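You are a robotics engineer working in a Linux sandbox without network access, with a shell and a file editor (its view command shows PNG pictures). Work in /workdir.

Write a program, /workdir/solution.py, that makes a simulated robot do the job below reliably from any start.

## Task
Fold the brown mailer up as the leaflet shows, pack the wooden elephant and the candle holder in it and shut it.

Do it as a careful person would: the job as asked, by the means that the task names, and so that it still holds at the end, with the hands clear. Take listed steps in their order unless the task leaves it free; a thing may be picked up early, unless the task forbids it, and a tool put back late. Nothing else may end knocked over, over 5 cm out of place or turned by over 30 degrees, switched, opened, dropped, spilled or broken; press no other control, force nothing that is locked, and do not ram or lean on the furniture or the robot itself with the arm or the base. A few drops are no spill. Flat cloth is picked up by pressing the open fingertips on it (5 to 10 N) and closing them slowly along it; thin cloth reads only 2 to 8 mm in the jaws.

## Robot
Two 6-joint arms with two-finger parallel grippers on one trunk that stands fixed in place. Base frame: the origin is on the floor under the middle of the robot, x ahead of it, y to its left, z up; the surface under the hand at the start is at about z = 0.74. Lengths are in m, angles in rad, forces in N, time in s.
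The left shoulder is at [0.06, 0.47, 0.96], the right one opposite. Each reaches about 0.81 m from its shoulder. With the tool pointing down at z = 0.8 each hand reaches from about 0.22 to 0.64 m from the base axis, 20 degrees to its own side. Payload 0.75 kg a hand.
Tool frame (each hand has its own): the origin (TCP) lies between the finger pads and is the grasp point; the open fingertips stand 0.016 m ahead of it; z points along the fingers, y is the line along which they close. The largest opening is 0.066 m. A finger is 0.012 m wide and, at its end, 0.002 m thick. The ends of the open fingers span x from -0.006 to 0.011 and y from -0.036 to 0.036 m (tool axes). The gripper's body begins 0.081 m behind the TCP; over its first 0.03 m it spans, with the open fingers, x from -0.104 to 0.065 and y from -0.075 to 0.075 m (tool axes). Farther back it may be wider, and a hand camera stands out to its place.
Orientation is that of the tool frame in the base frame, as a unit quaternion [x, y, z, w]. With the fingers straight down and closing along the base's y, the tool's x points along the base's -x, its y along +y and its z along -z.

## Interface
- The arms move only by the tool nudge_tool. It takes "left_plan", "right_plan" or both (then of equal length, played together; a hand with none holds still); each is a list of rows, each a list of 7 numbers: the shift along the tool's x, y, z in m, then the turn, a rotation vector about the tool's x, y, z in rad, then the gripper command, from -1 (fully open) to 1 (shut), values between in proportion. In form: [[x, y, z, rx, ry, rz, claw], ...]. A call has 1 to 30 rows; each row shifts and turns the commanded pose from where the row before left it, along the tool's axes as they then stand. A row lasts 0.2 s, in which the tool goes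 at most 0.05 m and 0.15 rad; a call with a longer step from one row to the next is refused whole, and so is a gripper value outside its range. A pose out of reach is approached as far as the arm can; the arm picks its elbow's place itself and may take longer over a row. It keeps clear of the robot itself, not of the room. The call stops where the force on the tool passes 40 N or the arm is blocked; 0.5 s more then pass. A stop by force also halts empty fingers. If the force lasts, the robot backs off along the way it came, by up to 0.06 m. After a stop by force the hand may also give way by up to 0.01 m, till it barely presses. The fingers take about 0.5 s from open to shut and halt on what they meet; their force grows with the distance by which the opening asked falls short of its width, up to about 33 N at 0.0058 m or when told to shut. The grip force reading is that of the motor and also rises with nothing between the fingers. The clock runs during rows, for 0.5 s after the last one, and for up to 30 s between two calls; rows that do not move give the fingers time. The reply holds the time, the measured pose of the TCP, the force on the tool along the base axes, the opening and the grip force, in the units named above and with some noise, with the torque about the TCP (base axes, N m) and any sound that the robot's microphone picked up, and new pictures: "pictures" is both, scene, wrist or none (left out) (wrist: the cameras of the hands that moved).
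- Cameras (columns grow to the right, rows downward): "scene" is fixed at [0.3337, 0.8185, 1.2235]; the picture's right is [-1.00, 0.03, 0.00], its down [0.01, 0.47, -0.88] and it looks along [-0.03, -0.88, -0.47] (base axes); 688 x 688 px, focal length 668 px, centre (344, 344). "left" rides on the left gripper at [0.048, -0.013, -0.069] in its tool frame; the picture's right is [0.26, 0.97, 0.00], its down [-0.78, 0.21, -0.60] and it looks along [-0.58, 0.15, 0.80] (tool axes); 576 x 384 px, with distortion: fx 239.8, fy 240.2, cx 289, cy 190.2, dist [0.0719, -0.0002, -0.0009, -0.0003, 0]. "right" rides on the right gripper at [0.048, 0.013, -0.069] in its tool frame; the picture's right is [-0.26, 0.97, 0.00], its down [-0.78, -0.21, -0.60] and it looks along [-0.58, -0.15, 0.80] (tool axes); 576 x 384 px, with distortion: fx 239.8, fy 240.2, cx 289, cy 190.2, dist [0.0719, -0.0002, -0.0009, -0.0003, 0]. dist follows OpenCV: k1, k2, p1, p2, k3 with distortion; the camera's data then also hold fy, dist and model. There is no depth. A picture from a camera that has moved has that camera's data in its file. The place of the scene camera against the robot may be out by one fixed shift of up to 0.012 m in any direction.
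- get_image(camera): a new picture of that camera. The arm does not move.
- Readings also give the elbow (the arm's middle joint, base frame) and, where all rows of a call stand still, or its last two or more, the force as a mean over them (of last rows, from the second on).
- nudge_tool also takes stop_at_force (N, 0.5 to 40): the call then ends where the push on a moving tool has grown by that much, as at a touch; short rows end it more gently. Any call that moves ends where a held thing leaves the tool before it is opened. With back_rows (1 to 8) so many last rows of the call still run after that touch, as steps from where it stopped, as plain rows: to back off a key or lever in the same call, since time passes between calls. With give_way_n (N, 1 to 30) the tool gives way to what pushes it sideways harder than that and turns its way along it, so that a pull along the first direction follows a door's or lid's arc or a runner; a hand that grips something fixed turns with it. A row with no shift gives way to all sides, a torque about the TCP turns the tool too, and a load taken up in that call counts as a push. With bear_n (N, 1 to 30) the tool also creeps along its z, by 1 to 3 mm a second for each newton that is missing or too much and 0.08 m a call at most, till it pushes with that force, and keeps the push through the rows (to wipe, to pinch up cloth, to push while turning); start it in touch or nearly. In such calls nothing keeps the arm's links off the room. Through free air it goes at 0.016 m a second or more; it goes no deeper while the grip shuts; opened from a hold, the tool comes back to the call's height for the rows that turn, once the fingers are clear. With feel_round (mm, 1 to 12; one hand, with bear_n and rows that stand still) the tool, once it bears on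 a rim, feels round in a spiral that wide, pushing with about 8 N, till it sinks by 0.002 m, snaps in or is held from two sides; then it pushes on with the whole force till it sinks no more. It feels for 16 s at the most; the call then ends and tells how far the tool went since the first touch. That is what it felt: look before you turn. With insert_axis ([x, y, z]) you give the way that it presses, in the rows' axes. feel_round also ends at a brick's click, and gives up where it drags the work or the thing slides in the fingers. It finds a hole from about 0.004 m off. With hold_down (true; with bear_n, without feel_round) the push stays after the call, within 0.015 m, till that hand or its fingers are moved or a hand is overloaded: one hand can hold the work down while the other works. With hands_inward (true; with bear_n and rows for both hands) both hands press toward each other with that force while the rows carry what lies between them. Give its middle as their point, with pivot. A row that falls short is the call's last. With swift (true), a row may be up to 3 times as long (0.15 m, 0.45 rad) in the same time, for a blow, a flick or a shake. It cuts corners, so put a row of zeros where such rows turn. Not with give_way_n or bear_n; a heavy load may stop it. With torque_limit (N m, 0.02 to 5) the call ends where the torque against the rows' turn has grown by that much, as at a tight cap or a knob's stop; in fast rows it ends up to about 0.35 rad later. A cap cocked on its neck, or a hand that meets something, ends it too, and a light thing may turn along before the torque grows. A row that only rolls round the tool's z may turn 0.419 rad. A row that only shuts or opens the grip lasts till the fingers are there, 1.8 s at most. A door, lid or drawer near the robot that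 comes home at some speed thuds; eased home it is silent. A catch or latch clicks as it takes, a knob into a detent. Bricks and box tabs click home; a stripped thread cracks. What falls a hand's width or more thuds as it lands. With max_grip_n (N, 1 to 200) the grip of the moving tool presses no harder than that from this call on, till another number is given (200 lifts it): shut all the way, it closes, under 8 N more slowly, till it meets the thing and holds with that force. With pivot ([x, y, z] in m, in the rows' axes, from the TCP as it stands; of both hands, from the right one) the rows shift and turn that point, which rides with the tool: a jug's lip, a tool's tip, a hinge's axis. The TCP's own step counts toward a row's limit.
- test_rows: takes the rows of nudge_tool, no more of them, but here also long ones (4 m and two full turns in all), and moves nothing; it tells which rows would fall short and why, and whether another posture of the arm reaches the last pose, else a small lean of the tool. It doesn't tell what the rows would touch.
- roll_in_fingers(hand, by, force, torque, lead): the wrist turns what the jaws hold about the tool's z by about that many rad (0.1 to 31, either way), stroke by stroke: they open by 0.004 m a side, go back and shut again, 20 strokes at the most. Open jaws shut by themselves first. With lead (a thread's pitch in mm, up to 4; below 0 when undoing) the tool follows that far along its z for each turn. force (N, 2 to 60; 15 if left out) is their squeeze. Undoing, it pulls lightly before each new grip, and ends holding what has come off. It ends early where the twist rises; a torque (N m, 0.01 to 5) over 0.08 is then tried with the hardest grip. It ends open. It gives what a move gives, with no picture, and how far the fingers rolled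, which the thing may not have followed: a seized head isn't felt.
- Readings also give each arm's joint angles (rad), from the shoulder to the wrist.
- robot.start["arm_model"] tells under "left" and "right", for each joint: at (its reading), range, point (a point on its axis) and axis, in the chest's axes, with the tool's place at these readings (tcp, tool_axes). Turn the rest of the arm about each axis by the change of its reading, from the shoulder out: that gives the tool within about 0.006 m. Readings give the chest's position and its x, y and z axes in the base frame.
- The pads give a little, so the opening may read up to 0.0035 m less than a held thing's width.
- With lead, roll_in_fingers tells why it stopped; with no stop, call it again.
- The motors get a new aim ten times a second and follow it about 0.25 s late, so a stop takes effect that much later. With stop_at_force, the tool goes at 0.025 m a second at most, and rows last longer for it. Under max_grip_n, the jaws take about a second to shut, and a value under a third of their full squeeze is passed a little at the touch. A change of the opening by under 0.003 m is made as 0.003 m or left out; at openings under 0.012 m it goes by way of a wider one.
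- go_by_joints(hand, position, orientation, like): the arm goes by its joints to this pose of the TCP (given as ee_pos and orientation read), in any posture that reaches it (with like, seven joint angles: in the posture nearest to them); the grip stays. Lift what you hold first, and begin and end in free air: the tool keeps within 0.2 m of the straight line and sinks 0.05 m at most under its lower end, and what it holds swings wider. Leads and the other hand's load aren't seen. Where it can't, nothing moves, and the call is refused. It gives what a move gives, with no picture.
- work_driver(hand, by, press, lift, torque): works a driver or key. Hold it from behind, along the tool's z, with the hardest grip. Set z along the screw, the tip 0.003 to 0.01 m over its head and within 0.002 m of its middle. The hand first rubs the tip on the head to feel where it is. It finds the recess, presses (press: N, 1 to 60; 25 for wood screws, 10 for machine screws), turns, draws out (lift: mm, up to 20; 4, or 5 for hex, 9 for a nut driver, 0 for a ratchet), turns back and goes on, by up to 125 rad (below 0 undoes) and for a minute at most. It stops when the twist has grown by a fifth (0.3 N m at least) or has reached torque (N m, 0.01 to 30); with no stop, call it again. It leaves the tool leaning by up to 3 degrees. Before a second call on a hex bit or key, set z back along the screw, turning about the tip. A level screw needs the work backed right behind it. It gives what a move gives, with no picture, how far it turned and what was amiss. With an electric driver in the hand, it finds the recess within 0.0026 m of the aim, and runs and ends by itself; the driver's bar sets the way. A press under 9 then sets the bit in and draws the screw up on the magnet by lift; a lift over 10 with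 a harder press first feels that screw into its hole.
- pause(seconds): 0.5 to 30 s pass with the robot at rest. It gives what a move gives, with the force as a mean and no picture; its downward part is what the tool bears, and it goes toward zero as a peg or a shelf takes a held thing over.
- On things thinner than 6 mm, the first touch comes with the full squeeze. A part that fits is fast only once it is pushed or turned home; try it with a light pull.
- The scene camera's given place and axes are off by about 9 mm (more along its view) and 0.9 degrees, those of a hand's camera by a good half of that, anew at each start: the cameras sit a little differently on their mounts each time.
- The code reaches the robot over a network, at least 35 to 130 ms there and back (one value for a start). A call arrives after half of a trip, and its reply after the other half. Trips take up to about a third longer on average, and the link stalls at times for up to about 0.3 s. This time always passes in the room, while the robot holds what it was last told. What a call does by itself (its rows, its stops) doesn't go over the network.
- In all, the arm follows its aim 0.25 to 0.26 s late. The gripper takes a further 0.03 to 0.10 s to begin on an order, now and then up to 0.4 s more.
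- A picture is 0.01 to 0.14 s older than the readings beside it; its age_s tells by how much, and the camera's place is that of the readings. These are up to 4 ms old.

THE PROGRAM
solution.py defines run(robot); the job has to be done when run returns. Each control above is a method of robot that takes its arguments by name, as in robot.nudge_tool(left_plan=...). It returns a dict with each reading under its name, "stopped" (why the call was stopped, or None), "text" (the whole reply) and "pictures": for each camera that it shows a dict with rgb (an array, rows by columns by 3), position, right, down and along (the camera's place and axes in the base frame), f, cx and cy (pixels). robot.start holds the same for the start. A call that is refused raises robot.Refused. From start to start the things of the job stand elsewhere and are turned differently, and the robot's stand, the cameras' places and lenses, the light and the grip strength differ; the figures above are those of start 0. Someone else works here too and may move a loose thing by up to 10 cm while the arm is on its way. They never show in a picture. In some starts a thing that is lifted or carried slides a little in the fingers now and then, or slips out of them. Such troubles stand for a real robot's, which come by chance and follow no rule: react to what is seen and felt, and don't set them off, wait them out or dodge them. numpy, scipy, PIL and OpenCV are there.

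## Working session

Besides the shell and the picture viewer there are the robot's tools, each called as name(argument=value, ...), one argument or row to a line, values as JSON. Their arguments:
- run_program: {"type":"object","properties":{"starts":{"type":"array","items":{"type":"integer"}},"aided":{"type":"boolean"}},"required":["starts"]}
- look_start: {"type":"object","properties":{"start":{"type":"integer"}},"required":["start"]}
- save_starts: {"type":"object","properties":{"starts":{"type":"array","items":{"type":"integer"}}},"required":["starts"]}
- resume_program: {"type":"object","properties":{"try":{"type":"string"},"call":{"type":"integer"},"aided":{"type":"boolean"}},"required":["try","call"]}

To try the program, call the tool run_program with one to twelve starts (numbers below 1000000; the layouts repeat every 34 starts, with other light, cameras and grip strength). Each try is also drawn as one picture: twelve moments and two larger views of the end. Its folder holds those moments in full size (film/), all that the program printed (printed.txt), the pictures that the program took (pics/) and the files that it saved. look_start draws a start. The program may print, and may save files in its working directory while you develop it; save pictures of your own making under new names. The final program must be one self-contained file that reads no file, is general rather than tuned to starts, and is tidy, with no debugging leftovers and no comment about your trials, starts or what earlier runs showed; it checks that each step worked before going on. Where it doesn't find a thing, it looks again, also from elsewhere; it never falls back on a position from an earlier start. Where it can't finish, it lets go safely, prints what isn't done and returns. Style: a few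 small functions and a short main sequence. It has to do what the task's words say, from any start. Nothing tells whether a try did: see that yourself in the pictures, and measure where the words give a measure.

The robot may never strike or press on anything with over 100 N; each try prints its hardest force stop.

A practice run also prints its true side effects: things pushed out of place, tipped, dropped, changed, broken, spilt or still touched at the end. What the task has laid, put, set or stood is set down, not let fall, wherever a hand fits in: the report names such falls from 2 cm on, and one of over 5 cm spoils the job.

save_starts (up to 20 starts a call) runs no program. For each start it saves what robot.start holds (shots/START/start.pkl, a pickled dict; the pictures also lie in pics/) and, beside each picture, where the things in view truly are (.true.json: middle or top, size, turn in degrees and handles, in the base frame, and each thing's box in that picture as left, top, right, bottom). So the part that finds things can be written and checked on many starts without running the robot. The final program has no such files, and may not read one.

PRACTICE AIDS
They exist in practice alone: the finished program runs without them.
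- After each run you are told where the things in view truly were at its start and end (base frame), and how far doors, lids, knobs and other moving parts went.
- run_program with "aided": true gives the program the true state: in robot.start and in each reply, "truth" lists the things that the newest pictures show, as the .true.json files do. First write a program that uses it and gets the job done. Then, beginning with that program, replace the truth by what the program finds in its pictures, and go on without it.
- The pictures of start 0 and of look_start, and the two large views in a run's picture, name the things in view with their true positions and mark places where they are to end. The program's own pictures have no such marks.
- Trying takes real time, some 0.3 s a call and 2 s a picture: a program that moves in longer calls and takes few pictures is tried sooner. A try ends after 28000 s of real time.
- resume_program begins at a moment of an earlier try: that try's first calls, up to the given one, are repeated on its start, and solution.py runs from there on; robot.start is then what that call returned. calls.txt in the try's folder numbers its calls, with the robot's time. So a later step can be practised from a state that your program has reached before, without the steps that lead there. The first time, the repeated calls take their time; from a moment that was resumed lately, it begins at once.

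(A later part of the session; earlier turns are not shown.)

```bash
cd /workdir && cat src/c_vision.py
```

```text
# ---------------------------------------------------------------- pictures

class Shot:
    """A picture in which card is told from the table by its redness, with its camera's place and axes."""

    def __init__(self, g, side):
        arm, lens = g.arm[side], g.reply['pictures'][NAME[side]]
        p, R = arm.read_pose(g.reply)
        axes = Rotation.from_matrix(np.column_stack([lens[k] for k in ('right', 'down', 'along')])).as_matrix()
        self.side, self.q, self.eye = side, arm.read_joints(g.reply), (R.T @ (lens['position'] - p), R.T @ axes)
        self.K = np.array([[lens['f'], 0, lens['cx'] - 0.5], [0, lens.get('fy', lens['f']), lens['cy'] - 0.5], [0, 0, 1]])
        self.mount_on(arm.offset, arm.mount)
        self.read(cv2.undistort(lens['rgb'], self.K, np.array(lens.get('dist', np.zeros(5)), float)))

    def mount_on(self, offset, mount):
        p, R = tool_pose(self.side, self.q + offset)
        self.C, self.R = p + R @ (self.eye[0] + mount[:3]), R @ turn_by(mount[3:]) @ self.eye[1]

    def read(self, rgb):
        log = np.log(cv2.GaussianBlur(rgb.astype('f4'), (0, 0), 0.8) + 4)
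        pixels = np.dstack(np.mgrid[:rgb.shape[0], :rgb.shape[1]][::-1])
        x, y = np.moveaxis(self.cast(pixels, 0), 2, 0)
        self.on_table = (x > 0.1) & (x < 0.7) & (abs(y) < 0.7)
        middle = self.on_table & (x > 0.2) & (x < 0.52)
        middle = middle if middle.sum() > 2000 else np.ones_like(middle)
        self.light = log[..., 1] - np.percentile(log[..., 1][middle], 90)
        red = log[..., 0] - log[..., 1]
        counts, levels = np.histogram(red[middle & (self.light > -0.6)], 100, (-0.15, 0.35))
        counts = np.sqrt(np.convolve(counts, np.hanning(9), 'same'))
        self.red = red - levels[np.argmax(counts[:-14] + 0.75 * counts[14:])]
        self.teal = log[..., 1:].min(2) - log[..., 0] > 0.15
        known = (self.light > np.where(self.red > 0.04, -1.6, -0.85)) & ~self.teal
        known = cv2.morphologyEx(known.astype('u1'), cv2.MORPH_OPEN, np.ones((3, 3)))
        known = cv2.morphologyEx(known, cv2.MORPH_CLOSE, np.ones((5, 5)))
        self.known = cv2.erode(known, np.ones((5, 5)), borderValue=0)
        self.card = np.clip((self.red - 0.037) / 0.035, -1, 1) * self.known
        self.small = cv2.resize(self.card.astype('f4'), None, fx=0.5, fy=0.5, interpolation=cv2.INTER_AREA)

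    def project(self, points):
        seen = (points - self.C) @ self.R @ self.K.T
        return seen[..., :2] / np.maximum(seen[..., 2:], 0.02)

    def cast(self, pixels, height):
        """Where the rays of these pixels come down to that height (mm) over the table."""
        rays = (pixels - self.K[:2, 2]) / self.K.diagonal()[:2] @ self.R.T[:2] + self.R[:, 2]
        return self.C[:2] + rays[..., :2] * (TABLE + height / 1000 - self.C[2]) / np.minimum(rays[..., 2:], -1e-3)


def sample(image, pixels):
    return map_coordinates(image, [pixels[..., 1], pixels[..., 0]], order=1, output=float)


def shoot(g, side):
    g.wait(0.5)
    g.call('get_image', camera=NAME[side])
    return Shot(g, side)


def shoot_from(g, side, *views):
    """Pictures of a hand's camera from these places (x, y, height in mm), with the tool's heading and tilt."""
    shots = []
    for x, y, height, heading, tilt in views:
        R = lean(heading * side, tilt)
        way = Way(np.array([x, y * side, height]) / 1000 + TABLE * UP + R @ [-0.048, 0, 0.069], R, OPEN, None)
        if shots:
            g.jump(side, posture(side, way, 1))
        else:
            g.travel(side, way, 1)
        shots.append(shoot(g, side))
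    g.park(side)
    return shots


# ---------------------------------------------------------------- fitting the mailer to pictures

HINGES = list(PANELS)[1:]


def trace_rims():
    """Points along every panel's outline with their outward normals, and the half planes of each panel's hull."""
    rims, hulls = [], np.tile([0, 0, -1e3], (len(PANELS), 12, 1))
    for i, panel in enumerate(PANELS.values()):
        for a, b in zip(panel.outline, np.roll(panel.outline, -1, 0)):
            length = np.linalg.norm(b - a)
            d = (b - a) / max(length, 1e-6)
            rims += [(*(a + d * t), -d[1], d[0], i) for t in np.arange(3, length - 2, 4)]
        planes = np.unique(ConvexHull(panel.outline).equations, axis=0)
        hulls[i, :len(planes)] = planes
    rims = np.array(rims)
    return np.c_[rims[:, :2], 0 * rims[:, 0]], np.c_[rims[:, 2:4], 0 * rims[:, 0]], rims[:, 4].astype(int), hulls


RIM, RIM_OUT, RIM_PANEL, HULLS = trace_rims()


def posed(box, places):
    """The axes and the origin of each panel in the base frame."""
    R, t = (np.array(x) for x in zip(*places.values()))
    return rz(box[2]) @ R, t @ rz(box[2]).T / 1000 + [box[0], box[1], TABLE]


def carried(pose, panel, points):
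    return np.einsum('nij,nj->ni', pose[0][panel], points) / 1000 + pose[1][panel]


def edges(shot, pose, chosen=slice(None)):
    """The rim points that show: panel, place on it, pixel, outward direction there, and whether card lies behind."""
    R, t = pose
    panel, rim, out = RIM_PANEL[chosen], RIM[chosen], RIM_OUT[chosen]
    eye = np.einsum('pji,pj->pi', R, shot.C - t) * 1000
    across = np.cross(np.cross(UP, out), eye[panel] - rim)
    across *= (np.sign((across * out).sum(1)) / (np.linalg.norm(across, axis=1) + 1e-9))[:, None]
    rim = rim + 1.5 * np.sign(across[:, 2:]) * UP
    beyond = carried(pose, panel, rim + 2.5 * across)
    rays = (beyond - shot.C) @ R * 1000
    share = -eye[:, 2:] / (rays[..., 2] + 1e-9)
    hits = eye[:, None, :2] + share[..., None] * rays[..., :2]
    hit = ((hits @ HULLS[..., :2].transpose(0, 2, 1) + HULLS[:, None, :, 2]).max(2) < 1) & (share > 0)
    depth = np.where(hit, (share - 1) * np.linalg.norm(rays[0], axis=1), np.inf).min(0)
    pixel = shot.project(carried(pose, panel, rim))
    normal = shot.project(beyond) - pixel
    normal /= np.linalg.norm(normal, axis=1, keepdims=True) + 1e-9
    shows = (depth > 10) & (sample(shot.known, pixel) > 0.5) & ((beyond - shot.C) @ shot.R[:, 2] > 0.03)
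    return panel[shows], rim[shows], pixel[shows], normal[shows], np.isfinite(depth[shows])


def edge_strength(shot, pixel, normal, inner, steps):
    """How much each step (pixels) outward from each point looks like the card's edge, from 0 to about 1."""
    def profile(image, shift):
        return sample(image, pixel[:, None] + (steps + shift)[:, None] * normal[:, None])

    shade = np.tanh(np.abs(profile(shot.light, -1) - profile(shot.light, 1)) / 0.25)
    colour = (profile(shot.card, -1.5) - profile(shot.card, 1.5)) / 2
    return np.where(inner[:, None], shade, colour) * (profile(shot.known, -2) * profile(shot.known, 2) > 0.9)


def cover(shots, pose):
    """Card pixels less table pixels within the mailer's outline."""
    corners = [np.c_[panel.outline, 0 * panel.outline[:, 0]] @ R.T / 1000 + t for panel, R, t in zip(PANELS.values(), *pose)]
    cuts, corners, total = np.cumsum([len(c) for c in corners])[:-1], np.vstack(corners), 0
    for shot in shots:
        mask = np.zeros(shot.small.shape, 'u1')
        for outline in np.split(((shot.project(corners) - 0.5) * 8).astype('i4'), cuts):
            cv2.fillPoly(mask, [outline], 1, shift=4)
        total += 4 * cv2.sumElems(cv2.copyTo(shot.small, mask))[0]
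    return total


def match(shots, box, fold):
    pose = posed(box, folded(fold))
    total = cover(shots, pose)
    for shot in shots:
        _, _, pixel, normal, inner = edges(shot, pose)
        strength = edge_strength(shot, pixel[inner], normal[inner], inner[inner], np.arange(-2, 2.1))
        total += 10 * (strength.max(1) - 0.4).sum()
    return total


def shift_to_fit(shots, box, fold, size):
    """Step the mailer's pose, in ever smaller steps from that size (m), to where it covers the most card."""
    places = folded(fold)
    best = cover(shots, posed(box, places))
    while size > 0.001:
        tries = box + np.vstack([np.eye(3), -np.eye(3)]) * size * [1, 1, 6]
        scores = [cover(shots, posed(b, places)) for b in tries]
        if max(scores) > best:
            box, best = tries[np.argmax(scores)], max(scores)
        else:
            size /= 2
    return box


def scan_table(shots, fold):
    """The mailer's pose, wherever it lies before the robot."""
    places = folded(fold)
    grid = np.mgrid[0.18:0.5:0.04, -0.24:0.25:0.04, -1:1.1:0.25].reshape(3, -1).T
    best = grid[np.argsort([cover(shots, posed(box, places)) for box in grid])[-5:]]
    return max((shift_to_fit(shots, box, fold, 0.02) for box in best), key=lambda box: cover(shots, posed(box, places)))


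def scan_hinges(shots, box, fold, hinges):
    """Swing each of these hinges in turn to where it matches best."""
    fold = dict(fold)
    for span, step in (170, 6), (12, 2):
        box = shift_to_fit(shots, box, fold, 0.004)
        for hinge in hinges:
            now = fold[hinge]
            tries = [a for a in now + np.arange(-span // step, span // step + 1) * step if -45 < a < 135]
            fold[hinge] = max(tries, key=lambda a: match(shots, box, {**fold, hinge: a}) - abs(a - now))
    return box, fold


def edge_errors(shot, state, reach, free):
    """How far (pixels) the edges lie from where the state puts them, weights for that, and its change with the state."""
    def pose_at(z):
        shot.mount_on(z[-12:-6], z[-6:])
        return posed(z[:3], folded(dict(zip(HINGES, z[3:-12]))))

    panel, rim, pixel, normal, inner = edges(shot, pose_at(state))
    steps = np.arange(-reach, reach + 0.01, 0.25)
    strength = edge_strength(shot, pixel, normal, inner, steps)
    strength = np.maximum(strength - 0.8 * strength.max(1, keepdims=True), 0) * (strength > 0.35)
    found = strength.any(1)
    strength *= np.abs(steps - steps[strength.argmax(1)][:, None]) < 3
    errors = strength @ steps / (strength.sum(1) + 1e-9)
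    weights = found * np.where(inner, 0.1, 0.5) / (1 + (errors / max(1, reach / 3)) ** 2)
    slopes = np.zeros((len(pixel), len(state)))
    for i in np.flatnonzero(free):
        pose = pose_at(state + 1e-5 * np.eye(len(state))[i])
        slopes[:, i] = ((shot.project(carried(pose, panel, rim)) - pixel) * normal).sum(1) / 1e-5
    pose_at(state)
    return errors, weights, slopes, (found & (abs(errors) < 2))[~inner]


def fit_edges(g, shots, hinge_slack, arm_slack=0, reaches=(10, 8, 6, 4, 3, 3)):
    """Fit pose, hinges and, if they are given slack, the arms' errors to the edges; gives the share of edges found."""
    arms = [np.r_[g.arm[side].offset, g.arm[side].mount] for side in NAME]
    start = np.r_[g.box, [g.fold[h] for h in HINGES], *arms, np.zeros(6 * len(shots))]
    arm_errors = arm_slack * np.array([25, 15, 15, 40, 40, 40, 4, 4, 4, 7, 7, 7]) / 1000
    slack = np.r_[0.03, 0.03, 0.2, hinge_slack, arm_errors, arm_errors, np.tile([6e-4] * 3 + [2e-3] * 3, len(shots))]
    x, unit, shared = start.copy(), np.eye(len(start)), 3 + len(HINGES)
    for reach in reaches:
        A, b, found = unit.copy(), (start - x) / np.maximum(slack, 1e-9), []
        for i, shot in enumerate(shots):
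            own = np.vstack([unit[:shared], unit[shared + 12 * (shot.side == RIGHT):][:12]])
            own[-6:] += unit[shared + 24 + 6 * i:][:6]
            errors, weights, slopes, near = edge_errors(shot, own @ x, reach, own @ slack)
            J = slopes @ own * slack
            A, b = A + J.T * weights @ J, b + J.T * weights @ errors
            found += near.tolist()
        x += slack * np.linalg.solve(A, b)
    g.box, g.fold = x[:3], dict(zip(HINGES, x[3:shared]))
    for side, errors in zip(NAME, x[shared:shared + 24].reshape(2, 12)):
        g.arm[side].recalibrate(errors[:6], errors[6:])
    return sum(found) / max(len(found), 60)


def fit_mailer(g, shots, box, expected):
    """Find the mailer near that pose, whether or not the hinges have moved as expected."""
    folds = [g.fold, {**g.fold, **expected}][:1 + bool(expected)]
    g.box, g.fold = max((scan_hinges(shots, box, fold, expected) for fold in folds), key=lambda state: match(shots, *state))
    return fit_edges(g, shots, [10 if hinge in expected else 2 for hinge in HINGES])


def look(g, expected=None):
    """Update the mailer's pose and hinge angles from fresh pictures, and take more where they don't agree with it."""
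    free, x = [side for side in NAME if side != g.holder], np.clip(1000 * g.box[0] + 15, 300, 390)
    beside, before, high = (x, 195, 290, -92, 3), (250, 150, 320, -48, 3), (300, 240, 400, -75, 8)
    box, fold, expected, g.shots = g.box, g.fold, expected or {}, []
    for views in (beside, before)[:3 - len(free)], (high, before):
        for side in free:
            g.shots += shoot_from(g, side, *views)
        for start in lambda: box, lambda: scan_table(g.shots[-3:], {**fold, **expected}):
            g.fold = fold
            if fit_mailer(g, g.shots, start(), expected) > 0.6:
                return
        expected = {**fold, **expected}
    raise Unfinished('find the mailer')


def survey(g):
    """Find the flat blank, and learn from its outline how far each hand truly is from where it is read."""
    views = ((330, 110, 300, -95, 8), (330, 200, 290, -92, 3), (250, 150, 320, -48, 3), (290, 80, 230, -10, -20),
             (270, 60, 190, -50, -15), (300, 200, 170, -90, 30), (380, 60, 220, -130, 0), (290, 20, 170, -55, 10),
             (380, 170, 190, -125, 30), (290, 190, 190, -55, 32))
    g.park(LEFT, RIGHT)
    for _ in range(3):
        shots = shoot_from(g, LEFT, *views) + shoot_from(g, RIGHT, *views)
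        g.box = shift_to_fit(shots, scan_table(shots[:2] + shots[len(views):][:2], g.fold), g.fold, 0.01)
        if fit_edges(g, shots, np.zeros(len(HINGES)), 1, (30, 25, 20, 15, 10, 6, 4, 3, 3)) > 0.75:
            return
        for arm in g.arm.values():
            arm.recalibrate(np.zeros(6), np.zeros(6))
    raise Unfinished('find the flat mailer')


# ---------------------------------------------------------------- finding the things to pack

# Size and width in the jaws (mm), the turn from the outline's main axis to the body's, and the place (v) in the mailer.
Thing = namedtuple('Thing', 'name size grip skew berth')
HOLDER = Thing('candle holder', (53, 53, 20), (45, 58), 0, -29)
ELEPHANT = Thing('wooden elephant', (86, 52, 17), (18, 56), 12, 35)
THINGS = HOLDER, ELEPHANT


def sight(shot, thing, least=0.5):
    """The thing's middle and heading, if at least that share of it shows, by its colour, over the table."""
    colour = shot.teal & (shot.light > -2.2) if thing is HOLDER else (shot.red > 0.27) & (shot.light + shot.red > -1)
    mask = cv2.morphologyEx((colour & shot.on_table).astype('u1'), cv2.MORPH_OPEN, np.ones((2, 2)), anchor=(0, 0))
    count, labels = cv2.connectedComponents(cv2.dilate(mask, np.ones((7, 7))))
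    sizes = np.bincount(labels[mask > 0], minlength=count)
    if sizes.max() < 40:
        return None
    points = shot.cast(np.argwhere((labels == sizes.argmax()) & colour)[:, ::-1], thing.size[2] / 2)
    longest = np.linalg.eigh(np.cov(points.T))[1][:, 1]
    heading = np.degrees(np.arctan2(longest[1], longest[0])) + thing.skew
    axes = rz(rad(heading))[:2, :2]
    low, high = (points @ axes).min(0), (points @ axes).max(0)
    if not least < np.prod((high - low) * 1000 / thing.size[:2]) < 2.2:
        return None
    return axes @ (low + high) / 2, heading


def search(g, thing):
    """Look over the table, beginning on the side where the thing belongs, until it shows."""
    first = np.sign(thing.berth)
    for view in (340, 470, 380, -90, -12), (340, 220, 380, -90, -8), (380, 330, 380, 0, -28), (280, 100, 380, -30, -10):
        for side in first, -first:
            seen = side != g.holder and sight(shoot_from(g, side, view)[0], thing)
            if seen:
                return seen
    raise Unfinished(f'find the {thing.name}')


def is_packed(g, thing):
    sights = [seen[0] for seen in (sight(shot, thing, 0.2) for shot in g.shots) if seen]
    return any(np.all(np.abs((spot - g.box[:2]) @ rz(g.box[2])[:2, :2]) < [0.05, 0.075]) for spot in sights)
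```

```bash
cd /workdir && cat src/d_steps.py
```

```text
# ---------------------------------------------------------------- holding the mailer

def down(force):
    return 0, 0, -force


@contextmanager
def pinned(g, side, u, v, R, force, gap=0, slant=0, height=3):
    """Keep the card pressed to the table with the finger tips, which come in at a slant if need be."""
    def way(w, force=0):
        return g.way(side, (u, v + slant * max(0, w - 8) / 77, height + w), R, gap, push=down(force))

    g.travel(side, way(85))
    g.go(side, way(50), way(20), way(8), way(0), way(0, force), way(0, force))
    yield
    g.go(side, way(0), way(8), way(30), way(85))
    g.park(side)


def slide(g, x, u_left, u_right, v, tilt):
    """Drag the blank, under both hands, until it lies square at x before the robot."""
    def ways(w, force=0):
        return [g.way(side, (u, v, w), rz(-side * g.box[2]) @ lean(-90, tilt), push=down(force))
                for side, u in zip(NAME, (u_left, u_right))]

    def pulling(way, before):
        run = way.p - before.p
        return way._replace(push=way.push + 6 * run / max(0.002, np.linalg.norm(run)))

    def move(*steps):
        g.move(dict(zip(NAME, zip(*steps))))

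    for side, way in zip(NAME, ways(90)):
        g.travel(side, way)
    move(ways(20), ways(8), ways(3), ways(3, 10), ways(3, 10))
    start, run, steps = g.box, np.array([x, 0, 0]) - g.box, [ways(3, 10)]
    count = int(np.ceil(max(np.linalg.norm(run[:2]) / 0.008, abs(run[2]) / 0.05)))
    for t in np.arange(1, count + 1) / count:
        g.box = start + run * t
        steps.append(list(map(pulling, ways(3, 10), steps[-1])))
    move(*steps)
    move(ways(3, 4), ways(3), ways(9), ways(90))
    g.park(LEFT, RIGHT)


def slide_flat(g, x):
    """Slide the flat blank by spots that are clear of the robot's platform and within reach, as far as they stay so."""
    def u_at(side, ahead):
        return (1000 * (ahead - g.box[0]) + 118 * side * np.sin(g.box[2])) / np.cos(g.box[2])

    us = [min(np.clip(u_at(side, 0.3), 40, 100), u_at(side, 0.41)) for side in NAME]
    slide(g, max(x, 0.275 - min(us) / 1000), *us, 118, 14)


def hold_front(g, side, v=60, w=30, to=None):
    """Take the front wall in one hand, stand it upright and press it on the table; then look where that left it."""
    def way(w, gap=0, u=-59, force=0):
        return g.way(side, (u, v, w), lean(-90, 8, 180), gap, push=down(force))

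    if g.holder == side:
        return
    let_go(g)
    upright = g.fold[FRONT] > 80
    gap, u = (26, -59) if upright else (OPEN, -59 - 32 / np.tan(rad(g.fold[FRONT])))
    g.travel(side, way(110, gap, u))
    g.go(side, way(70, gap, u), way(w, gap, u))
    g.go(side, way(w, 0, -60), step=5, hold=5)
    g.holder, g.fold[FRONT] = side, 90
    if not 1 < g.opening(side) < 8:
        raise Blocked('the front wall is not in the fingers')
    if to is not None:
        g.box = np.array([to, 0, 0])
    g.go(side, way(w), way(w), way(w, force=10), step=10)
    look(g, {FRONT: 88})


def let_go(g):
    side = g.holder
    if side:
        held, latched = g.arm[side].way, g.fold[part(LEFT, OUTER)] > 80
        gap, back = (23, 0) if latched else (OPEN, -13)
        ways = [((0, 0, 0), 0), ((back / 2, 0, 0), min(gap, 33)), ((back, 0, 0), gap), ((back, 0, 0), gap),
                ((back, 0, 0), gap), ((back, 0, 50), gap), ((-25, 0, 90), gap)]
        g.go(side, *[g.shifted(side, held, by, gap) for by, gap in ways])
        g.park(side)
        g.holder = 0
        look(g, {FRONT: 90 if latched else 53})


def withdraw(g):
    """Bring both hands out of whatever they are in, the working one first."""
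    for side in sorted(NAME, key=lambda s: s == g.holder):
        if np.abs(g.arm[side].q[:3] - PARKED).max() > 0.06:
            way = g.arm[side].way._replace(push=np.zeros(3))
            opened = way._replace(gap=min(OPEN, max(way.gap, g.opening(side)) + 10))
            clear = opened._replace(p=way.p - 0.08 * way.R[:, 2])
            for ways in ((way, opened, opened, opened), (clear,), (clear._replace(p=clear.p + 0.04 * UP),)):
                with suppress(Blocked):
                    g.go(side, *ways, step=15, max_grip_n=200)
            with suppress(Blocked):
                g.park(side)
    g.holder = 0


# ---------------------------------------------------------------- front and back walls

def prise(g, u, hinge, width, top, force):
    """Lift a flat flap on the left by its edge, with the pad of one finger, till it stays a little raised."""
    def way(r, w, push=(0, 0, 0)):
        return g.way(LEFT, (u, hinge + r, w), lean(-90, 8, -90), OPEN, 1, push)

    def arc(a):
        r = width - np.interp(a, [15, 50], [1, 3])
        along, across = np.array([0, cos(a), sin(a)]), np.array([0, -sin(a), cos(a)])
        return way(r * cos(a), r * sin(a), 1.5 * min(a / 25, 1) * across - force * np.interp(a, [20, 45], [1, 0.7]) * along)

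    g.travel(LEFT, way(width + 15, 70))
    g.braced(LEFT, *[way(width + 10, w) for w in (20, 8, 0)], way(width + 6, -1, down(2)), way(width + 2, -1, down(2)),
             *[way(width - 1, -1, (0, -f, -3)) for f in (2, force / 2, force)])
    g.braced(LEFT, *map(arc, np.r_[np.arange(0, 24, 1.5), np.linspace(25, top, (top - 22) // 3)]))
    g.braced(LEFT, way(width + 12, width * sin(top)), way(width + 15, 80))
    g.park(LEFT)


def prise_wing(g):
    with pinned(g, RIGHT, 185, 50, lean(-90, 35), 15):
        prise(g, 190, 82, 51, 45, 10)


def prise_ear(g):
    with pinned(g, RIGHT, -18, 16, lean(-99, 11, 82), 17, slant=20):
        prise(g, -88, 90, 54, 50, 7)


def under_lid(g, angle, v, tilt, lift=0, gap=OPEN):
    """The left hand astride the lid's edge, one finger behind it, with the back wall at that angle."""
    Q = ry(-rad(angle))
    return g.way(LEFT, [59, 0, 0] + Q @ [121, v, lift], Q @ lean(-90, tilt, -90), gap, 1)


def raise_back(g):
    """Slip a finger under the raised wing and the lid, and swing the back wall up by them."""
    def arc(v, *angles):
        return [under_lid(g, a, v, np.interp(a, [0, 10, 30, 50, 90], [60, 68, 88, 100, 110])) for a in angles]

    with pinned(g, RIGHT, -28, 40, lean(-180, 2), 17):
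        g.travel(LEFT, under_lid(g, 0, 160, 60, 80), -1)
        entry = (160, 50), (150, 12), (148, 1), (135, 0), (120, 0), (105, 2)
        g.go(LEFT, *[under_lid(g, 0, v, 60, w) for v, w in entry], under_lid(g, 1, 92, 60, 1))
        g.go(LEFT, *arc(92, 3, 6, 10, 15, 20, 30, 40, 48, 35, 20, 12), *arc(70, 12, *range(20, 91, 10), 97))
        g.wait(5)
        g.go(LEFT, *arc(70, 85, 70, 55, 45), under_lid(g, 45, 210, 95))
        g.park(LEFT)


def crease_back(g):
    """Bend the back wall far over, so that it springs back to upright."""
    def way(a, v=66, off=4):
        r, heading, tilt, roll = (np.interp(a, [45, 90, 150], x) for x in
                                  ((115, 95, 58), (-105, -128, -130), (80, 80, 45), (-22, 0, -35)))
        return g.way(LEFT, on_panel({BACK: a}, BACK, (59 + r, v, -off)), lean(heading, tilt, roll))

    start = g.fold[BACK]
    with pinned(g, RIGHT, -10, 155, lean(-90, 42), 18, OPEN):
        g.travel(LEFT, way(start, 190, 20), -1)
        g.go(LEFT, way(start, 66, 20), *map(way, np.arange(170, start, -10)[::-1]))
        g.wait(6)
        g.go(LEFT, *map(way, range(150, 74, -15)), way(75, 190))
        g.park(LEFT)


def raise_front(g):
    """Lift the front wall a little by its raised ear, then get a finger under it and swing it up."""
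    def by_ear(a, v, w, gap=44):
        Q = ry(rad(a))
        return g.way(LEFT, [-59, 0, 1.5] + Q @ [-38, v, w], Q @ lean(-90, 47, -90) @ ry(rad(-0.3 * a)), gap, 1)

    def under(a, v=78, lift=0):
        R = lean(*(np.interp(a, [10, 60], x) for x in ((-90, -63), (57, 60), (-90, -71))))
        return g.way(LEFT, (-59 - 46 * cos(a) - 6 * sin(a), v, 1 + 46 * sin(a) + lift), R, OPEN, 1)

    with pinned(g, RIGHT, -18, 16, lean(-99, 11, 82), 17, slant=20):
        g.travel(LEFT, by_ear(0, 170, 70), -1)
        if g.fold[FRONT] < 12:
            g.go(LEFT, by_ear(0, 165, 12), by_ear(0, 155, 1), by_ear(0, 125, 1), by_ear(0, 110, 5))
            g.go(LEFT, *[by_ear(0, 101, 9, gap) for gap in (44, 36, 28, 20, 12, 4, 0)], hold=3)
            g.go(LEFT, *[by_ear(a, 101, 9, 0) for a in range(4, 41, 4)])
            g.wait(2)
            g.go(LEFT, *[by_ear(a, 101, 9, 0) for a in (35, 28, 22)], by_ear(20, 103, 6, 20), by_ear(20, 150, 35, 30))
        g.go(LEFT, under(0, 165, 20), *[under(0, v, 2) for v in (150, 105, 90, 78)])
        g.go(LEFT, *map(under, (10, 18, *range(25, 106, 10))))
        g.wait(4)
        g.go(LEFT, *map(under, (90, 70, 55, 45)), under(45, 170, 30))
        g.park(LEFT)


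# ---------------------------------------------------------------- ears and side walls

def fold_ear(g, side, wall):
    """Bend an ear far in with the shut fingers, so that it springs back to square."""
    hold_front(g, -side)
    if wall == BACK:
        kind, u, bend, top, sweep, give = BACK_EAR, 87, -1, 165, (-45, 158), 15
        stance = (-112, -60), (45, 55), (150, 91)
    else:
        kind, u, bend, top, sweep, give = FRONT_EAR, -81, 1, 145, (-18, 158), 0
        stance = (-68, -103), (50, 51), (-27, -119)
    ear = part(LEFT, kind)

    def way(a, r=38):
        fold = {wall: g.fold[wall] - np.interp(a, [95, 150], [0, give]), ear: a}
        return g.way(side, on_panel(fold, ear, (u, 90 + r, -4)), lean(*(np.interp(a, sweep, x) for x in stance)))

    start = min(0, g.fold[part(side, kind)]) - 19
    g.travel(side, g.shifted(side, way(start, 80), (0, 0, 60)), bend)
    g.go(side, way(start, 50), way(start), *map(way, np.r_[0:101:10, np.linspace(110, top, 5)]))
    g.wait(5)
    g.go(side, *map(way, (140, 120, 100, 85, 70)), g.shifted(side, way(70), (0, 70, 60)))
    g.park(side)


def square_back(g):
    """Push the back wall upright again, and pinch the raised wing flat."""
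    def way(a, v=72, lift=0, gap=OPEN):
        return under_lid(g, a, v, np.interp(a, [50, 90], [90, 112]), lift, gap)

    hold_front(g, RIGHT)
    start = g.fold[BACK]
    g.travel(LEFT, way(start, 190, -10), -1)
    g.go(LEFT, way(start, 72, -10), *map(way, np.linspace(start + 5, 96, 3)))
    g.go(LEFT, *[way(96, 86, -2, gap) for gap in (66, 50, 35, 20, 8, 0)], hold=8)
    g.go(LEFT, way(92, 86, -2, 20), way(88, 86, -2, 50), way(84, 86, -6), way(84, 210, -30))
    g.park(LEFT)


def beside(g, side, v, w, tilt, gap=OPEN, swing=0, u=-10, push=(0, 0, 0)):
    """The outer finger's tip at (v, w), the jaws across the side wall and swung aside from the lid."""
    return g.way(side, (u, v, w), lean(-90, tilt, -90) @ ry(-rad(swing)), gap, 1, push)


def raise_side(g, side):
    """Lift the mailer to get a finger under the side strip, swing that up, and crease it at the wall's top."""
    def up(a):
        return beside(g, side, 93.3 + 102 * cos(a) + 2 * sin(a), 1 + 102 * sin(a), np.interp(a, [0, 50], [57, 70]))

    def over(a):
        return beside(g, side, 94 - 38 * sin(a), 66 + 38 * cos(a), np.interp(a, [0, 115], [70, 40]),
                      swing=np.interp(a, [40, 110], [0, 20]))

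    hold_front(g, -side)
    held = g.arm[-side].way
    g.travel(side, beside(g, side, 250, 60, 57))
    g.go(-side, g.shifted(-side, held, (0, 0, 22)))
    g.go(side, *[beside(g, side, v, w, 57) for v, w in ((245, 14), (235, 5), (215, 4), (195, 4))])
    g.go(-side, g.shifted(-side, held, (0, 0, 0)), held, step=8)
    g.go(side, *map(up, (4, 8, 12, 20, 30, 45, 60, 70, 80, 90)))
    g.go(side, *map(over, (30, 50, 70, 85, 100)), step=8)
    g.wait(4)
    g.go(side, *[beside(g, side, *at) for at in ((70, 100, 60), (120, 110, 65), (185, 80, 70), (215, 90, 70))])
    g.park(side)


def roll_side(g, side):
    """Roll the inner wall over the ears between both fingers, pinch it home and draw its tabs into their slots."""
    def jaws(outer, inner, u=7, swing=28, push=(0, 0, 0)):
        dv, dw = np.subtract(inner, outer)
        return beside(g, side, *outer, np.degrees(np.arctan2(dw, -dv)), min(OPEN, np.hypot(dv, dw)), swing, u, push)

    def on_ridge(w, force=0):
        return g.way(side, (0, 90, w), lean(-90, 68, -90), push=down(force), tip=(2, 9.5, -3))

    roll = (((97, 40), (75, 96)), ((97, 40), (60, 90)), ((97, 38), (50, 72)), ((97, 30), (43, 52)),
            ((96, 18), (44, 32)), ((96, 11), (52, 18)), ((96, 8), (60, 10)))
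    hold_front(g, -side)
    g.travel(side, beside(g, side, 215, 90, 70))
    g.go(side, jaws((185, 40), (163, 96), -10, 0), jaws((160, 40), (138, 96), -10, 0))
    g.go(side, *[jaws(*tips, np.interp(i, [3, 6], [-10, 7]), np.interp(i, [1.4, 4.2], [0, 28]))
                 for i, tips in enumerate(roll)], step=10, turn=0.06)
    g.go(side, *[jaws((96, 10), (v, 10), push=(0, (v - 60) * 0.3, 0)) for v in (68, 74, 80)], step=5)
    pinch = jaws((95, 10), (84, 10))._replace(gap=0)
    g.go(side, pinch, hold=5)
    g.go(side, pinch, hold=5, max_grip_n=7)
    g.go(side, *[g.shifted(side, pinch, (0, 0, -d), push=down(2 * d)) for d in (1, 2, 3, 4)], hold=3)
    g.go(side, pinch._replace(gap=23), hold=3, max_grip_n=200)
    g.go(side, g.shifted(side, pinch, (-35, 0, 72), 23), on_ridge(95), on_ridge(72))
    g.go(side, on_ridge(65, 5), on_ridge(65, 10), on_ridge(65, 15), hold=2)
    g.go(side, on_ridge(65), on_ridge(110))
    g.park(side)


# ---------------------------------------------------------------- the things to pack

def over_spot(spot, w, heading, gap):
    """The finger tips w over a place on the table, the jaws across the heading."""
    R = lean(heading, -10)
    return Way(np.r_[spot, TABLE + w / 1000] - R @ [0.002, 0, 0.016], R, gap, np.zeros(3))


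def pick(g, thing, spot, axis):
    """Look at the thing from just above until it lies as last seen, and grip it; gives the hand, place and heading."""
    def along(near):
        return near + long * ((axis - near + 90) % 180 - 90)

    side, long = LEFT if spot[1] > 0 else RIGHT, thing.size[0] > thing.size[1]
    heading = along(-40 * side)
    g.travel(side, over_spot(spot, 90, heading, OPEN))
    for _ in range(5):
        heading = along(heading)
        g.go(side, over_spot(spot, 90, heading, OPEN), hold=2)
        seen = sight(shoot(g, side), thing)
        if seen is None:
            raise Blocked(f'the {thing.name} is gone')
        moved, (spot, axis) = np.linalg.norm(seen[0] - spot), seen
        if moved < 0.004 and (not long or abs(sin(axis - heading)) < 0.12):
            break
    g.go(side, over_spot(spot, 20, heading, OPEN), over_spot(spot, 4, heading, OPEN))
    g.grip(side, 0, hold=5, max_grip_n=15)
    if not thing.grip[0] < g.opening(side) < thing.grip[1]:
        raise Blocked(f'the {thing.name} is not in the fingers')
    return side, spot, heading


def set_aside(g, thing, seen):
    """Carry the thing, just off the table, out of the way of the folding."""
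    side, spot, heading = pick(g, thing, *seen)
    aside = np.array([0.31, 0.45 * side])
    g.go(side, over_spot(spot, 12, heading, 0), over_spot(aside, 12, heading, 0), over_spot(aside, 4, heading, 0), step=15)
    g.grip(side, OPEN, max_grip_n=200)
    g.go(side, over_spot(aside, 90, heading, OPEN))
    g.park(side)


def pack(g, thing):
    def way(u, w, gap=0):
        return g.way(side, (u, side * thing.berth, w), lean(-180, -10), gap)

    let_go(g)
    side, spot, heading = pick(g, thing, *search(g, thing))
    loose = g.opening(side) + 8
    g.go(side, over_spot(spot, 25, heading, 0))
    near = g.way(side, (-25, 200, 0), np.eye(3)).p[:2]
    turn = np.linspace(heading, np.degrees(g.box[2]) - 180 * side, 5)
    g.go(side, *[over_spot(spot + (near - spot) * t, w, a, 0)
                 for t, w, a in zip((0.3, 0.6, 0.85, 1), (25, 25, 50, 85), turn[1:])])
    if g.opening(side) < 10:
        raise Blocked(f'the {thing.name} has slipped out')
    g.go(side, way(-10, 85), way(-5, 70), way(0, 20), way(0, 7))
    g.grip(side, loose, max_grip_n=200)
    g.go(side, way(-8, 60, loose), way(-25, 120, loose))
    g.park(side)


# ---------------------------------------------------------------- the lid

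def fold_wing(g, side):
    """Push a wing in, low down where the lid does not give, and nip it against the lid."""
    def jaws(u, v, gap, push=(0, 0, 0)):
        return g.way(side, (u, v, 95), lean(-90, 78), gap, -1, push)

    def arc(a):
        u, force = 59 - 28 * sin(a) + 2.5 * cos(a), np.interp(a, [0, 20, 80, 110], [0, 4, 3, 0])
        return jaws(u, 82 + 28 * cos(a) + 2.5 * sin(a), np.interp(a, [30, 70], [0, 1]) * max(0, 72 - u),
                    (-force * cos(a), -force * sin(a), 0))

    hold_front(g, -side, 28, 20, 0.375)
    g.travel(side, jaws(78, 180, 0), -1)
    g.go(side, arc(-35), arc(0))
    g.braced(side, *map(arc, (10, 20, *range(30, 121, 15))), jaws(34, 54, 38), step=6)
    g.go(side, jaws(47, 54, 14), step=3, hold=3)
    g.wait(5)
    g.go(side, jaws(34, 56, 36), jaws(32, 90, 38), jaws(32, 160, 38))
    g.park(side)


def fold_tuck(g):
    """Pinch the tuck flap and bend it. It is left short of square, so that it will press on the front wall."""
    def way(a, gap=0, back=0):
        Q, t = folded({BACK: 90, LID: g.fold[LID], TUCK: a})[TUCK]
        along = -np.array([cos(55), sin(55), 0])
        R = np.column_stack([np.cross(-UP, along), -UP, along])
        return g.way(LEFT, Q @ ([248.6, 45, 0] - along * back) + t, Q @ R, gap)

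    hold_front(g, RIGHT, 28, 20, 0.375)
    start = g.fold[TUCK]
    g.travel(LEFT, way(start, 43, 70), -1)
    g.go(LEFT, way(start, 43, 20), way(start, 43))
    g.grip(LEFT, 0)
    g.go(LEFT, *map(way, np.linspace(start, 115, 10)[1:]))
    g.wait(2)
    g.go(LEFT, way(105), way(90), way(70), way(66, 26), way(66, 26), way(66, 26, 70))
    g.park(LEFT)


def reopen(g):
    """Swing a lid that has missed back up, from under its tuck flap."""
    def way(a, v=55, off=5):
        return g.way(LEFT, on_panel({**g.fold, LID: a}, TUCK, (260, v, off)), lean(-90, 75))

    start = g.fold[LID]
    with pinned(g, RIGHT, -20, 90, lean(-90, 55), 8, height=63):
        g.travel(LEFT, way(start, 170, 12), -1)
        g.go(LEFT, way(start, 55, 12), *map(way, np.linspace(start, -28, 9)))
        g.wait(5)
        g.go(LEFT, way(-10), way(10), way(25), way(25, 170))
        g.park(LEFT)
    look(g, {LID: 10, TUCK: 55})


def shut(g):
    """Bring the lid down with one finger while the other holds the tuck flap in, then press it home."""
    def on_lid(lid, back, tilt, gap, force=0, shift=(0, 0, 0)):
        at = on_panel({BACK: 90, LID: lid}, LID, (234.6 - back, 15, -1.5)) + shift
        return g.way(LEFT, at, ry(-rad(tilt)) @ lean(-90, 30), gap, 1, down(force), (8.5, 0, 16))

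    def astride(lid, tuck, back, ahead, force=5, spare=0, off=0):
        fold = {BACK: 90, LID: lid, TUCK: tuck}
        span = on_panel(fold, LID, (234.6 - back, 0, -1.5)) - on_panel(fold, TUCK, (234.6 + ahead, 0, -1.5))
        tilt, gap = np.degrees(np.arctan2(span[2], span[0])), np.linalg.norm(span)
        shift = span / gap * spare / 2 - ry(-rad(tilt)) @ lean(-90, 30)[:, 2] * off
        return on_lid(lid, back, tilt, min(OPEN, gap + spare), force, shift)

    let_go(g)
    if g.fold[LID] > 30 and g.fold[LID] + g.fold[TUCK] < 155:
        reopen(g)
    start = g.fold[LID]
    if start < 55:
        path = [(15, 103, 32, 42), (30, 115, 42, 40), (45, 126, 44, 37), (55, 128, 44, 35, 4)]
        first = (start, 90, np.interp(start, [0, 30], [24, 42]), 42)
        g.travel(LEFT, astride(*first, 0, 16, 65), 1)
        g.go(LEFT, astride(*first, 0, 16, 40), astride(*first, 3, 16), astride(*first, 3))
        g.go(LEFT, *[astride(*at) for at in path if at[0] > start], step=8)
        g.go(LEFT, astride(64, 127, 44, 35, 4), astride(68, 122, 44, 28, 4), astride(72, 113, 44, 22, 4), step=4)
        g.go(LEFT, on_lid(74, 44, 11, 52, 4), on_lid(76, 44, 10, OPEN, 5), step=2)
    else:
        g.travel(LEFT, on_lid(start, 44, 10, OPEN, shift=70 * UP), 1)
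        g.go(LEFT, on_lid(start, 44, 10, OPEN))
    g.go(LEFT, on_lid(82, 44, 10, OPEN, 8), on_lid(90, 44, 10, OPEN, 10), step=8)
    g.wait(6)
    g.go(LEFT, on_lid(90, 44, 10, OPEN), on_lid(90, 44, 10, OPEN, shift=70 * UP))
    g.park(LEFT)
    g.wait(3)


# ---------------------------------------------------------------- the job

def ensure(g, what, done, action, expected=None):
    """Do the action, and look whether the hinges have moved as expected, until it has worked."""
    for _ in range(4):
        if done():
            return
        try:
            action()
        except Blocked as trouble:
            print(f'{what}: {trouble}')
            withdraw(g)
        look(g, expected)
    if not done():
        raise Unfinished(what)


def ensure_fold(g, what, action, least, expected):
    hinge = next(iter(expected))
    ensure(g, what, lambda: g.fold[hinge] >= least, action, expected)


def ensure_place(g, x, how, *spots):
    ensure(g, 'slide the blank into place', lambda: np.all(np.abs(g.box - [x, 0, 0]) < [0.009, 0.015, 0.08]),
           lambda: how(g, x, *spots))


def clear_table(g):
    def aside():
        seen[:] = search(g, thing)
        return abs(seen[0][1]) > 0.39

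    seen = []
    for thing in THINGS:
        ensure(g, f'set the {thing.name} aside', aside, lambda: set_aside(g, thing, seen))


def raise_front_and_back(g):
    wing, ear = part(LEFT, WING), part(LEFT, FRONT_EAR)
    ensure_place(g, 0.255, slide_flat)
    ensure_fold(g, 'lift a wing', lambda: prise_wing(g), 12, {wing: 20})
    ensure_fold(g, 'raise the back wall', lambda: raise_back(g), 35, {BACK: 47, wing: 20})
    ensure_place(g, 0.315, slide, 35, 35, 120, 14)
    ensure_fold(g, 'crease the back wall', lambda: crease_back(g), 80,
                {BACK: 88, part(LEFT, BACK_EAR): -22, part(RIGHT, BACK_EAR): -22})
    ensure_place(g, 0.378, slide, -5, -5, 190, 35)
    ensure_fold(g, 'lift an ear', lambda: prise_ear(g), 12, {ear: 22})
    ensure_fold(g, 'raise the front wall', lambda: raise_front(g), 42, {FRONT: 53, ear: 25})


def fold_ears(g):
    for side in RIGHT, LEFT:
        for wall, kind in (BACK, BACK_EAR), (FRONT, FRONT_EAR):
            ear = part(side, kind)
            ensure_fold(g, f'fold the {ear} in', lambda: fold_ear(g, side, wall), 78, {ear: 92, BACK: 70})
    ensure_fold(g, 'stand the back wall upright', lambda: square_back(g), 84, {BACK: 88, part(LEFT, WING): 0})


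def fold_sides(g):
    for side in NAME:
        outer, top, inner, clicks = part(side, OUTER), part(side, TOP), part(side, INNER), g.clicks
        ensure_fold(g, f'raise the {outer}', lambda: raise_side(g, side), 35, {outer: 50, top: 55})
        ensure(g, f'latch the {inner}', lambda: g.clicks >= clicks + 2 and g.fold[outer] > 80,
               lambda: roll_side(g, side), {outer: 90, top: 87, inner: 93})
        g.fold.update({outer: 90, top: 87, inner: 93, part(side, FRONT_EAR): 90, part(side, BACK_EAR): 90})


def pack_things(g):
    for thing in THINGS:
        g.shots = []
        ensure(g, f'pack the {thing.name}', lambda: is_packed(g, thing), lambda: pack(g, thing))


def close_lid(g):
    ensure_fold(g, 'fold the right wing', lambda: fold_wing(g, RIGHT), 82, {part(RIGHT, WING): 90})
    ensure_fold(g, 'fold the tuck flap', lambda: fold_tuck(g), 50, {TUCK: 62, LID: 0})
    ensure_fold(g, 'fold the left wing', lambda: fold_wing(g, LEFT), 82, {part(LEFT, WING): 90})
    ensure_fold(g, 'shut the lid', lambda: shut(g), 84, {LID: 90, TUCK: 88})


def run(robot):
    g = Rig(robot)
    try:
        for stage in survey, clear_table, raise_front_and_back, fold_ears, fold_sides, pack_things, close_lid:
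            stage(g)
        print('The mailer is folded, packed and shut.')
    except (Unfinished, Blocked) as trouble:
        withdraw(g)
        print(f'Not done: {trouble}, and all that follows it.')
```

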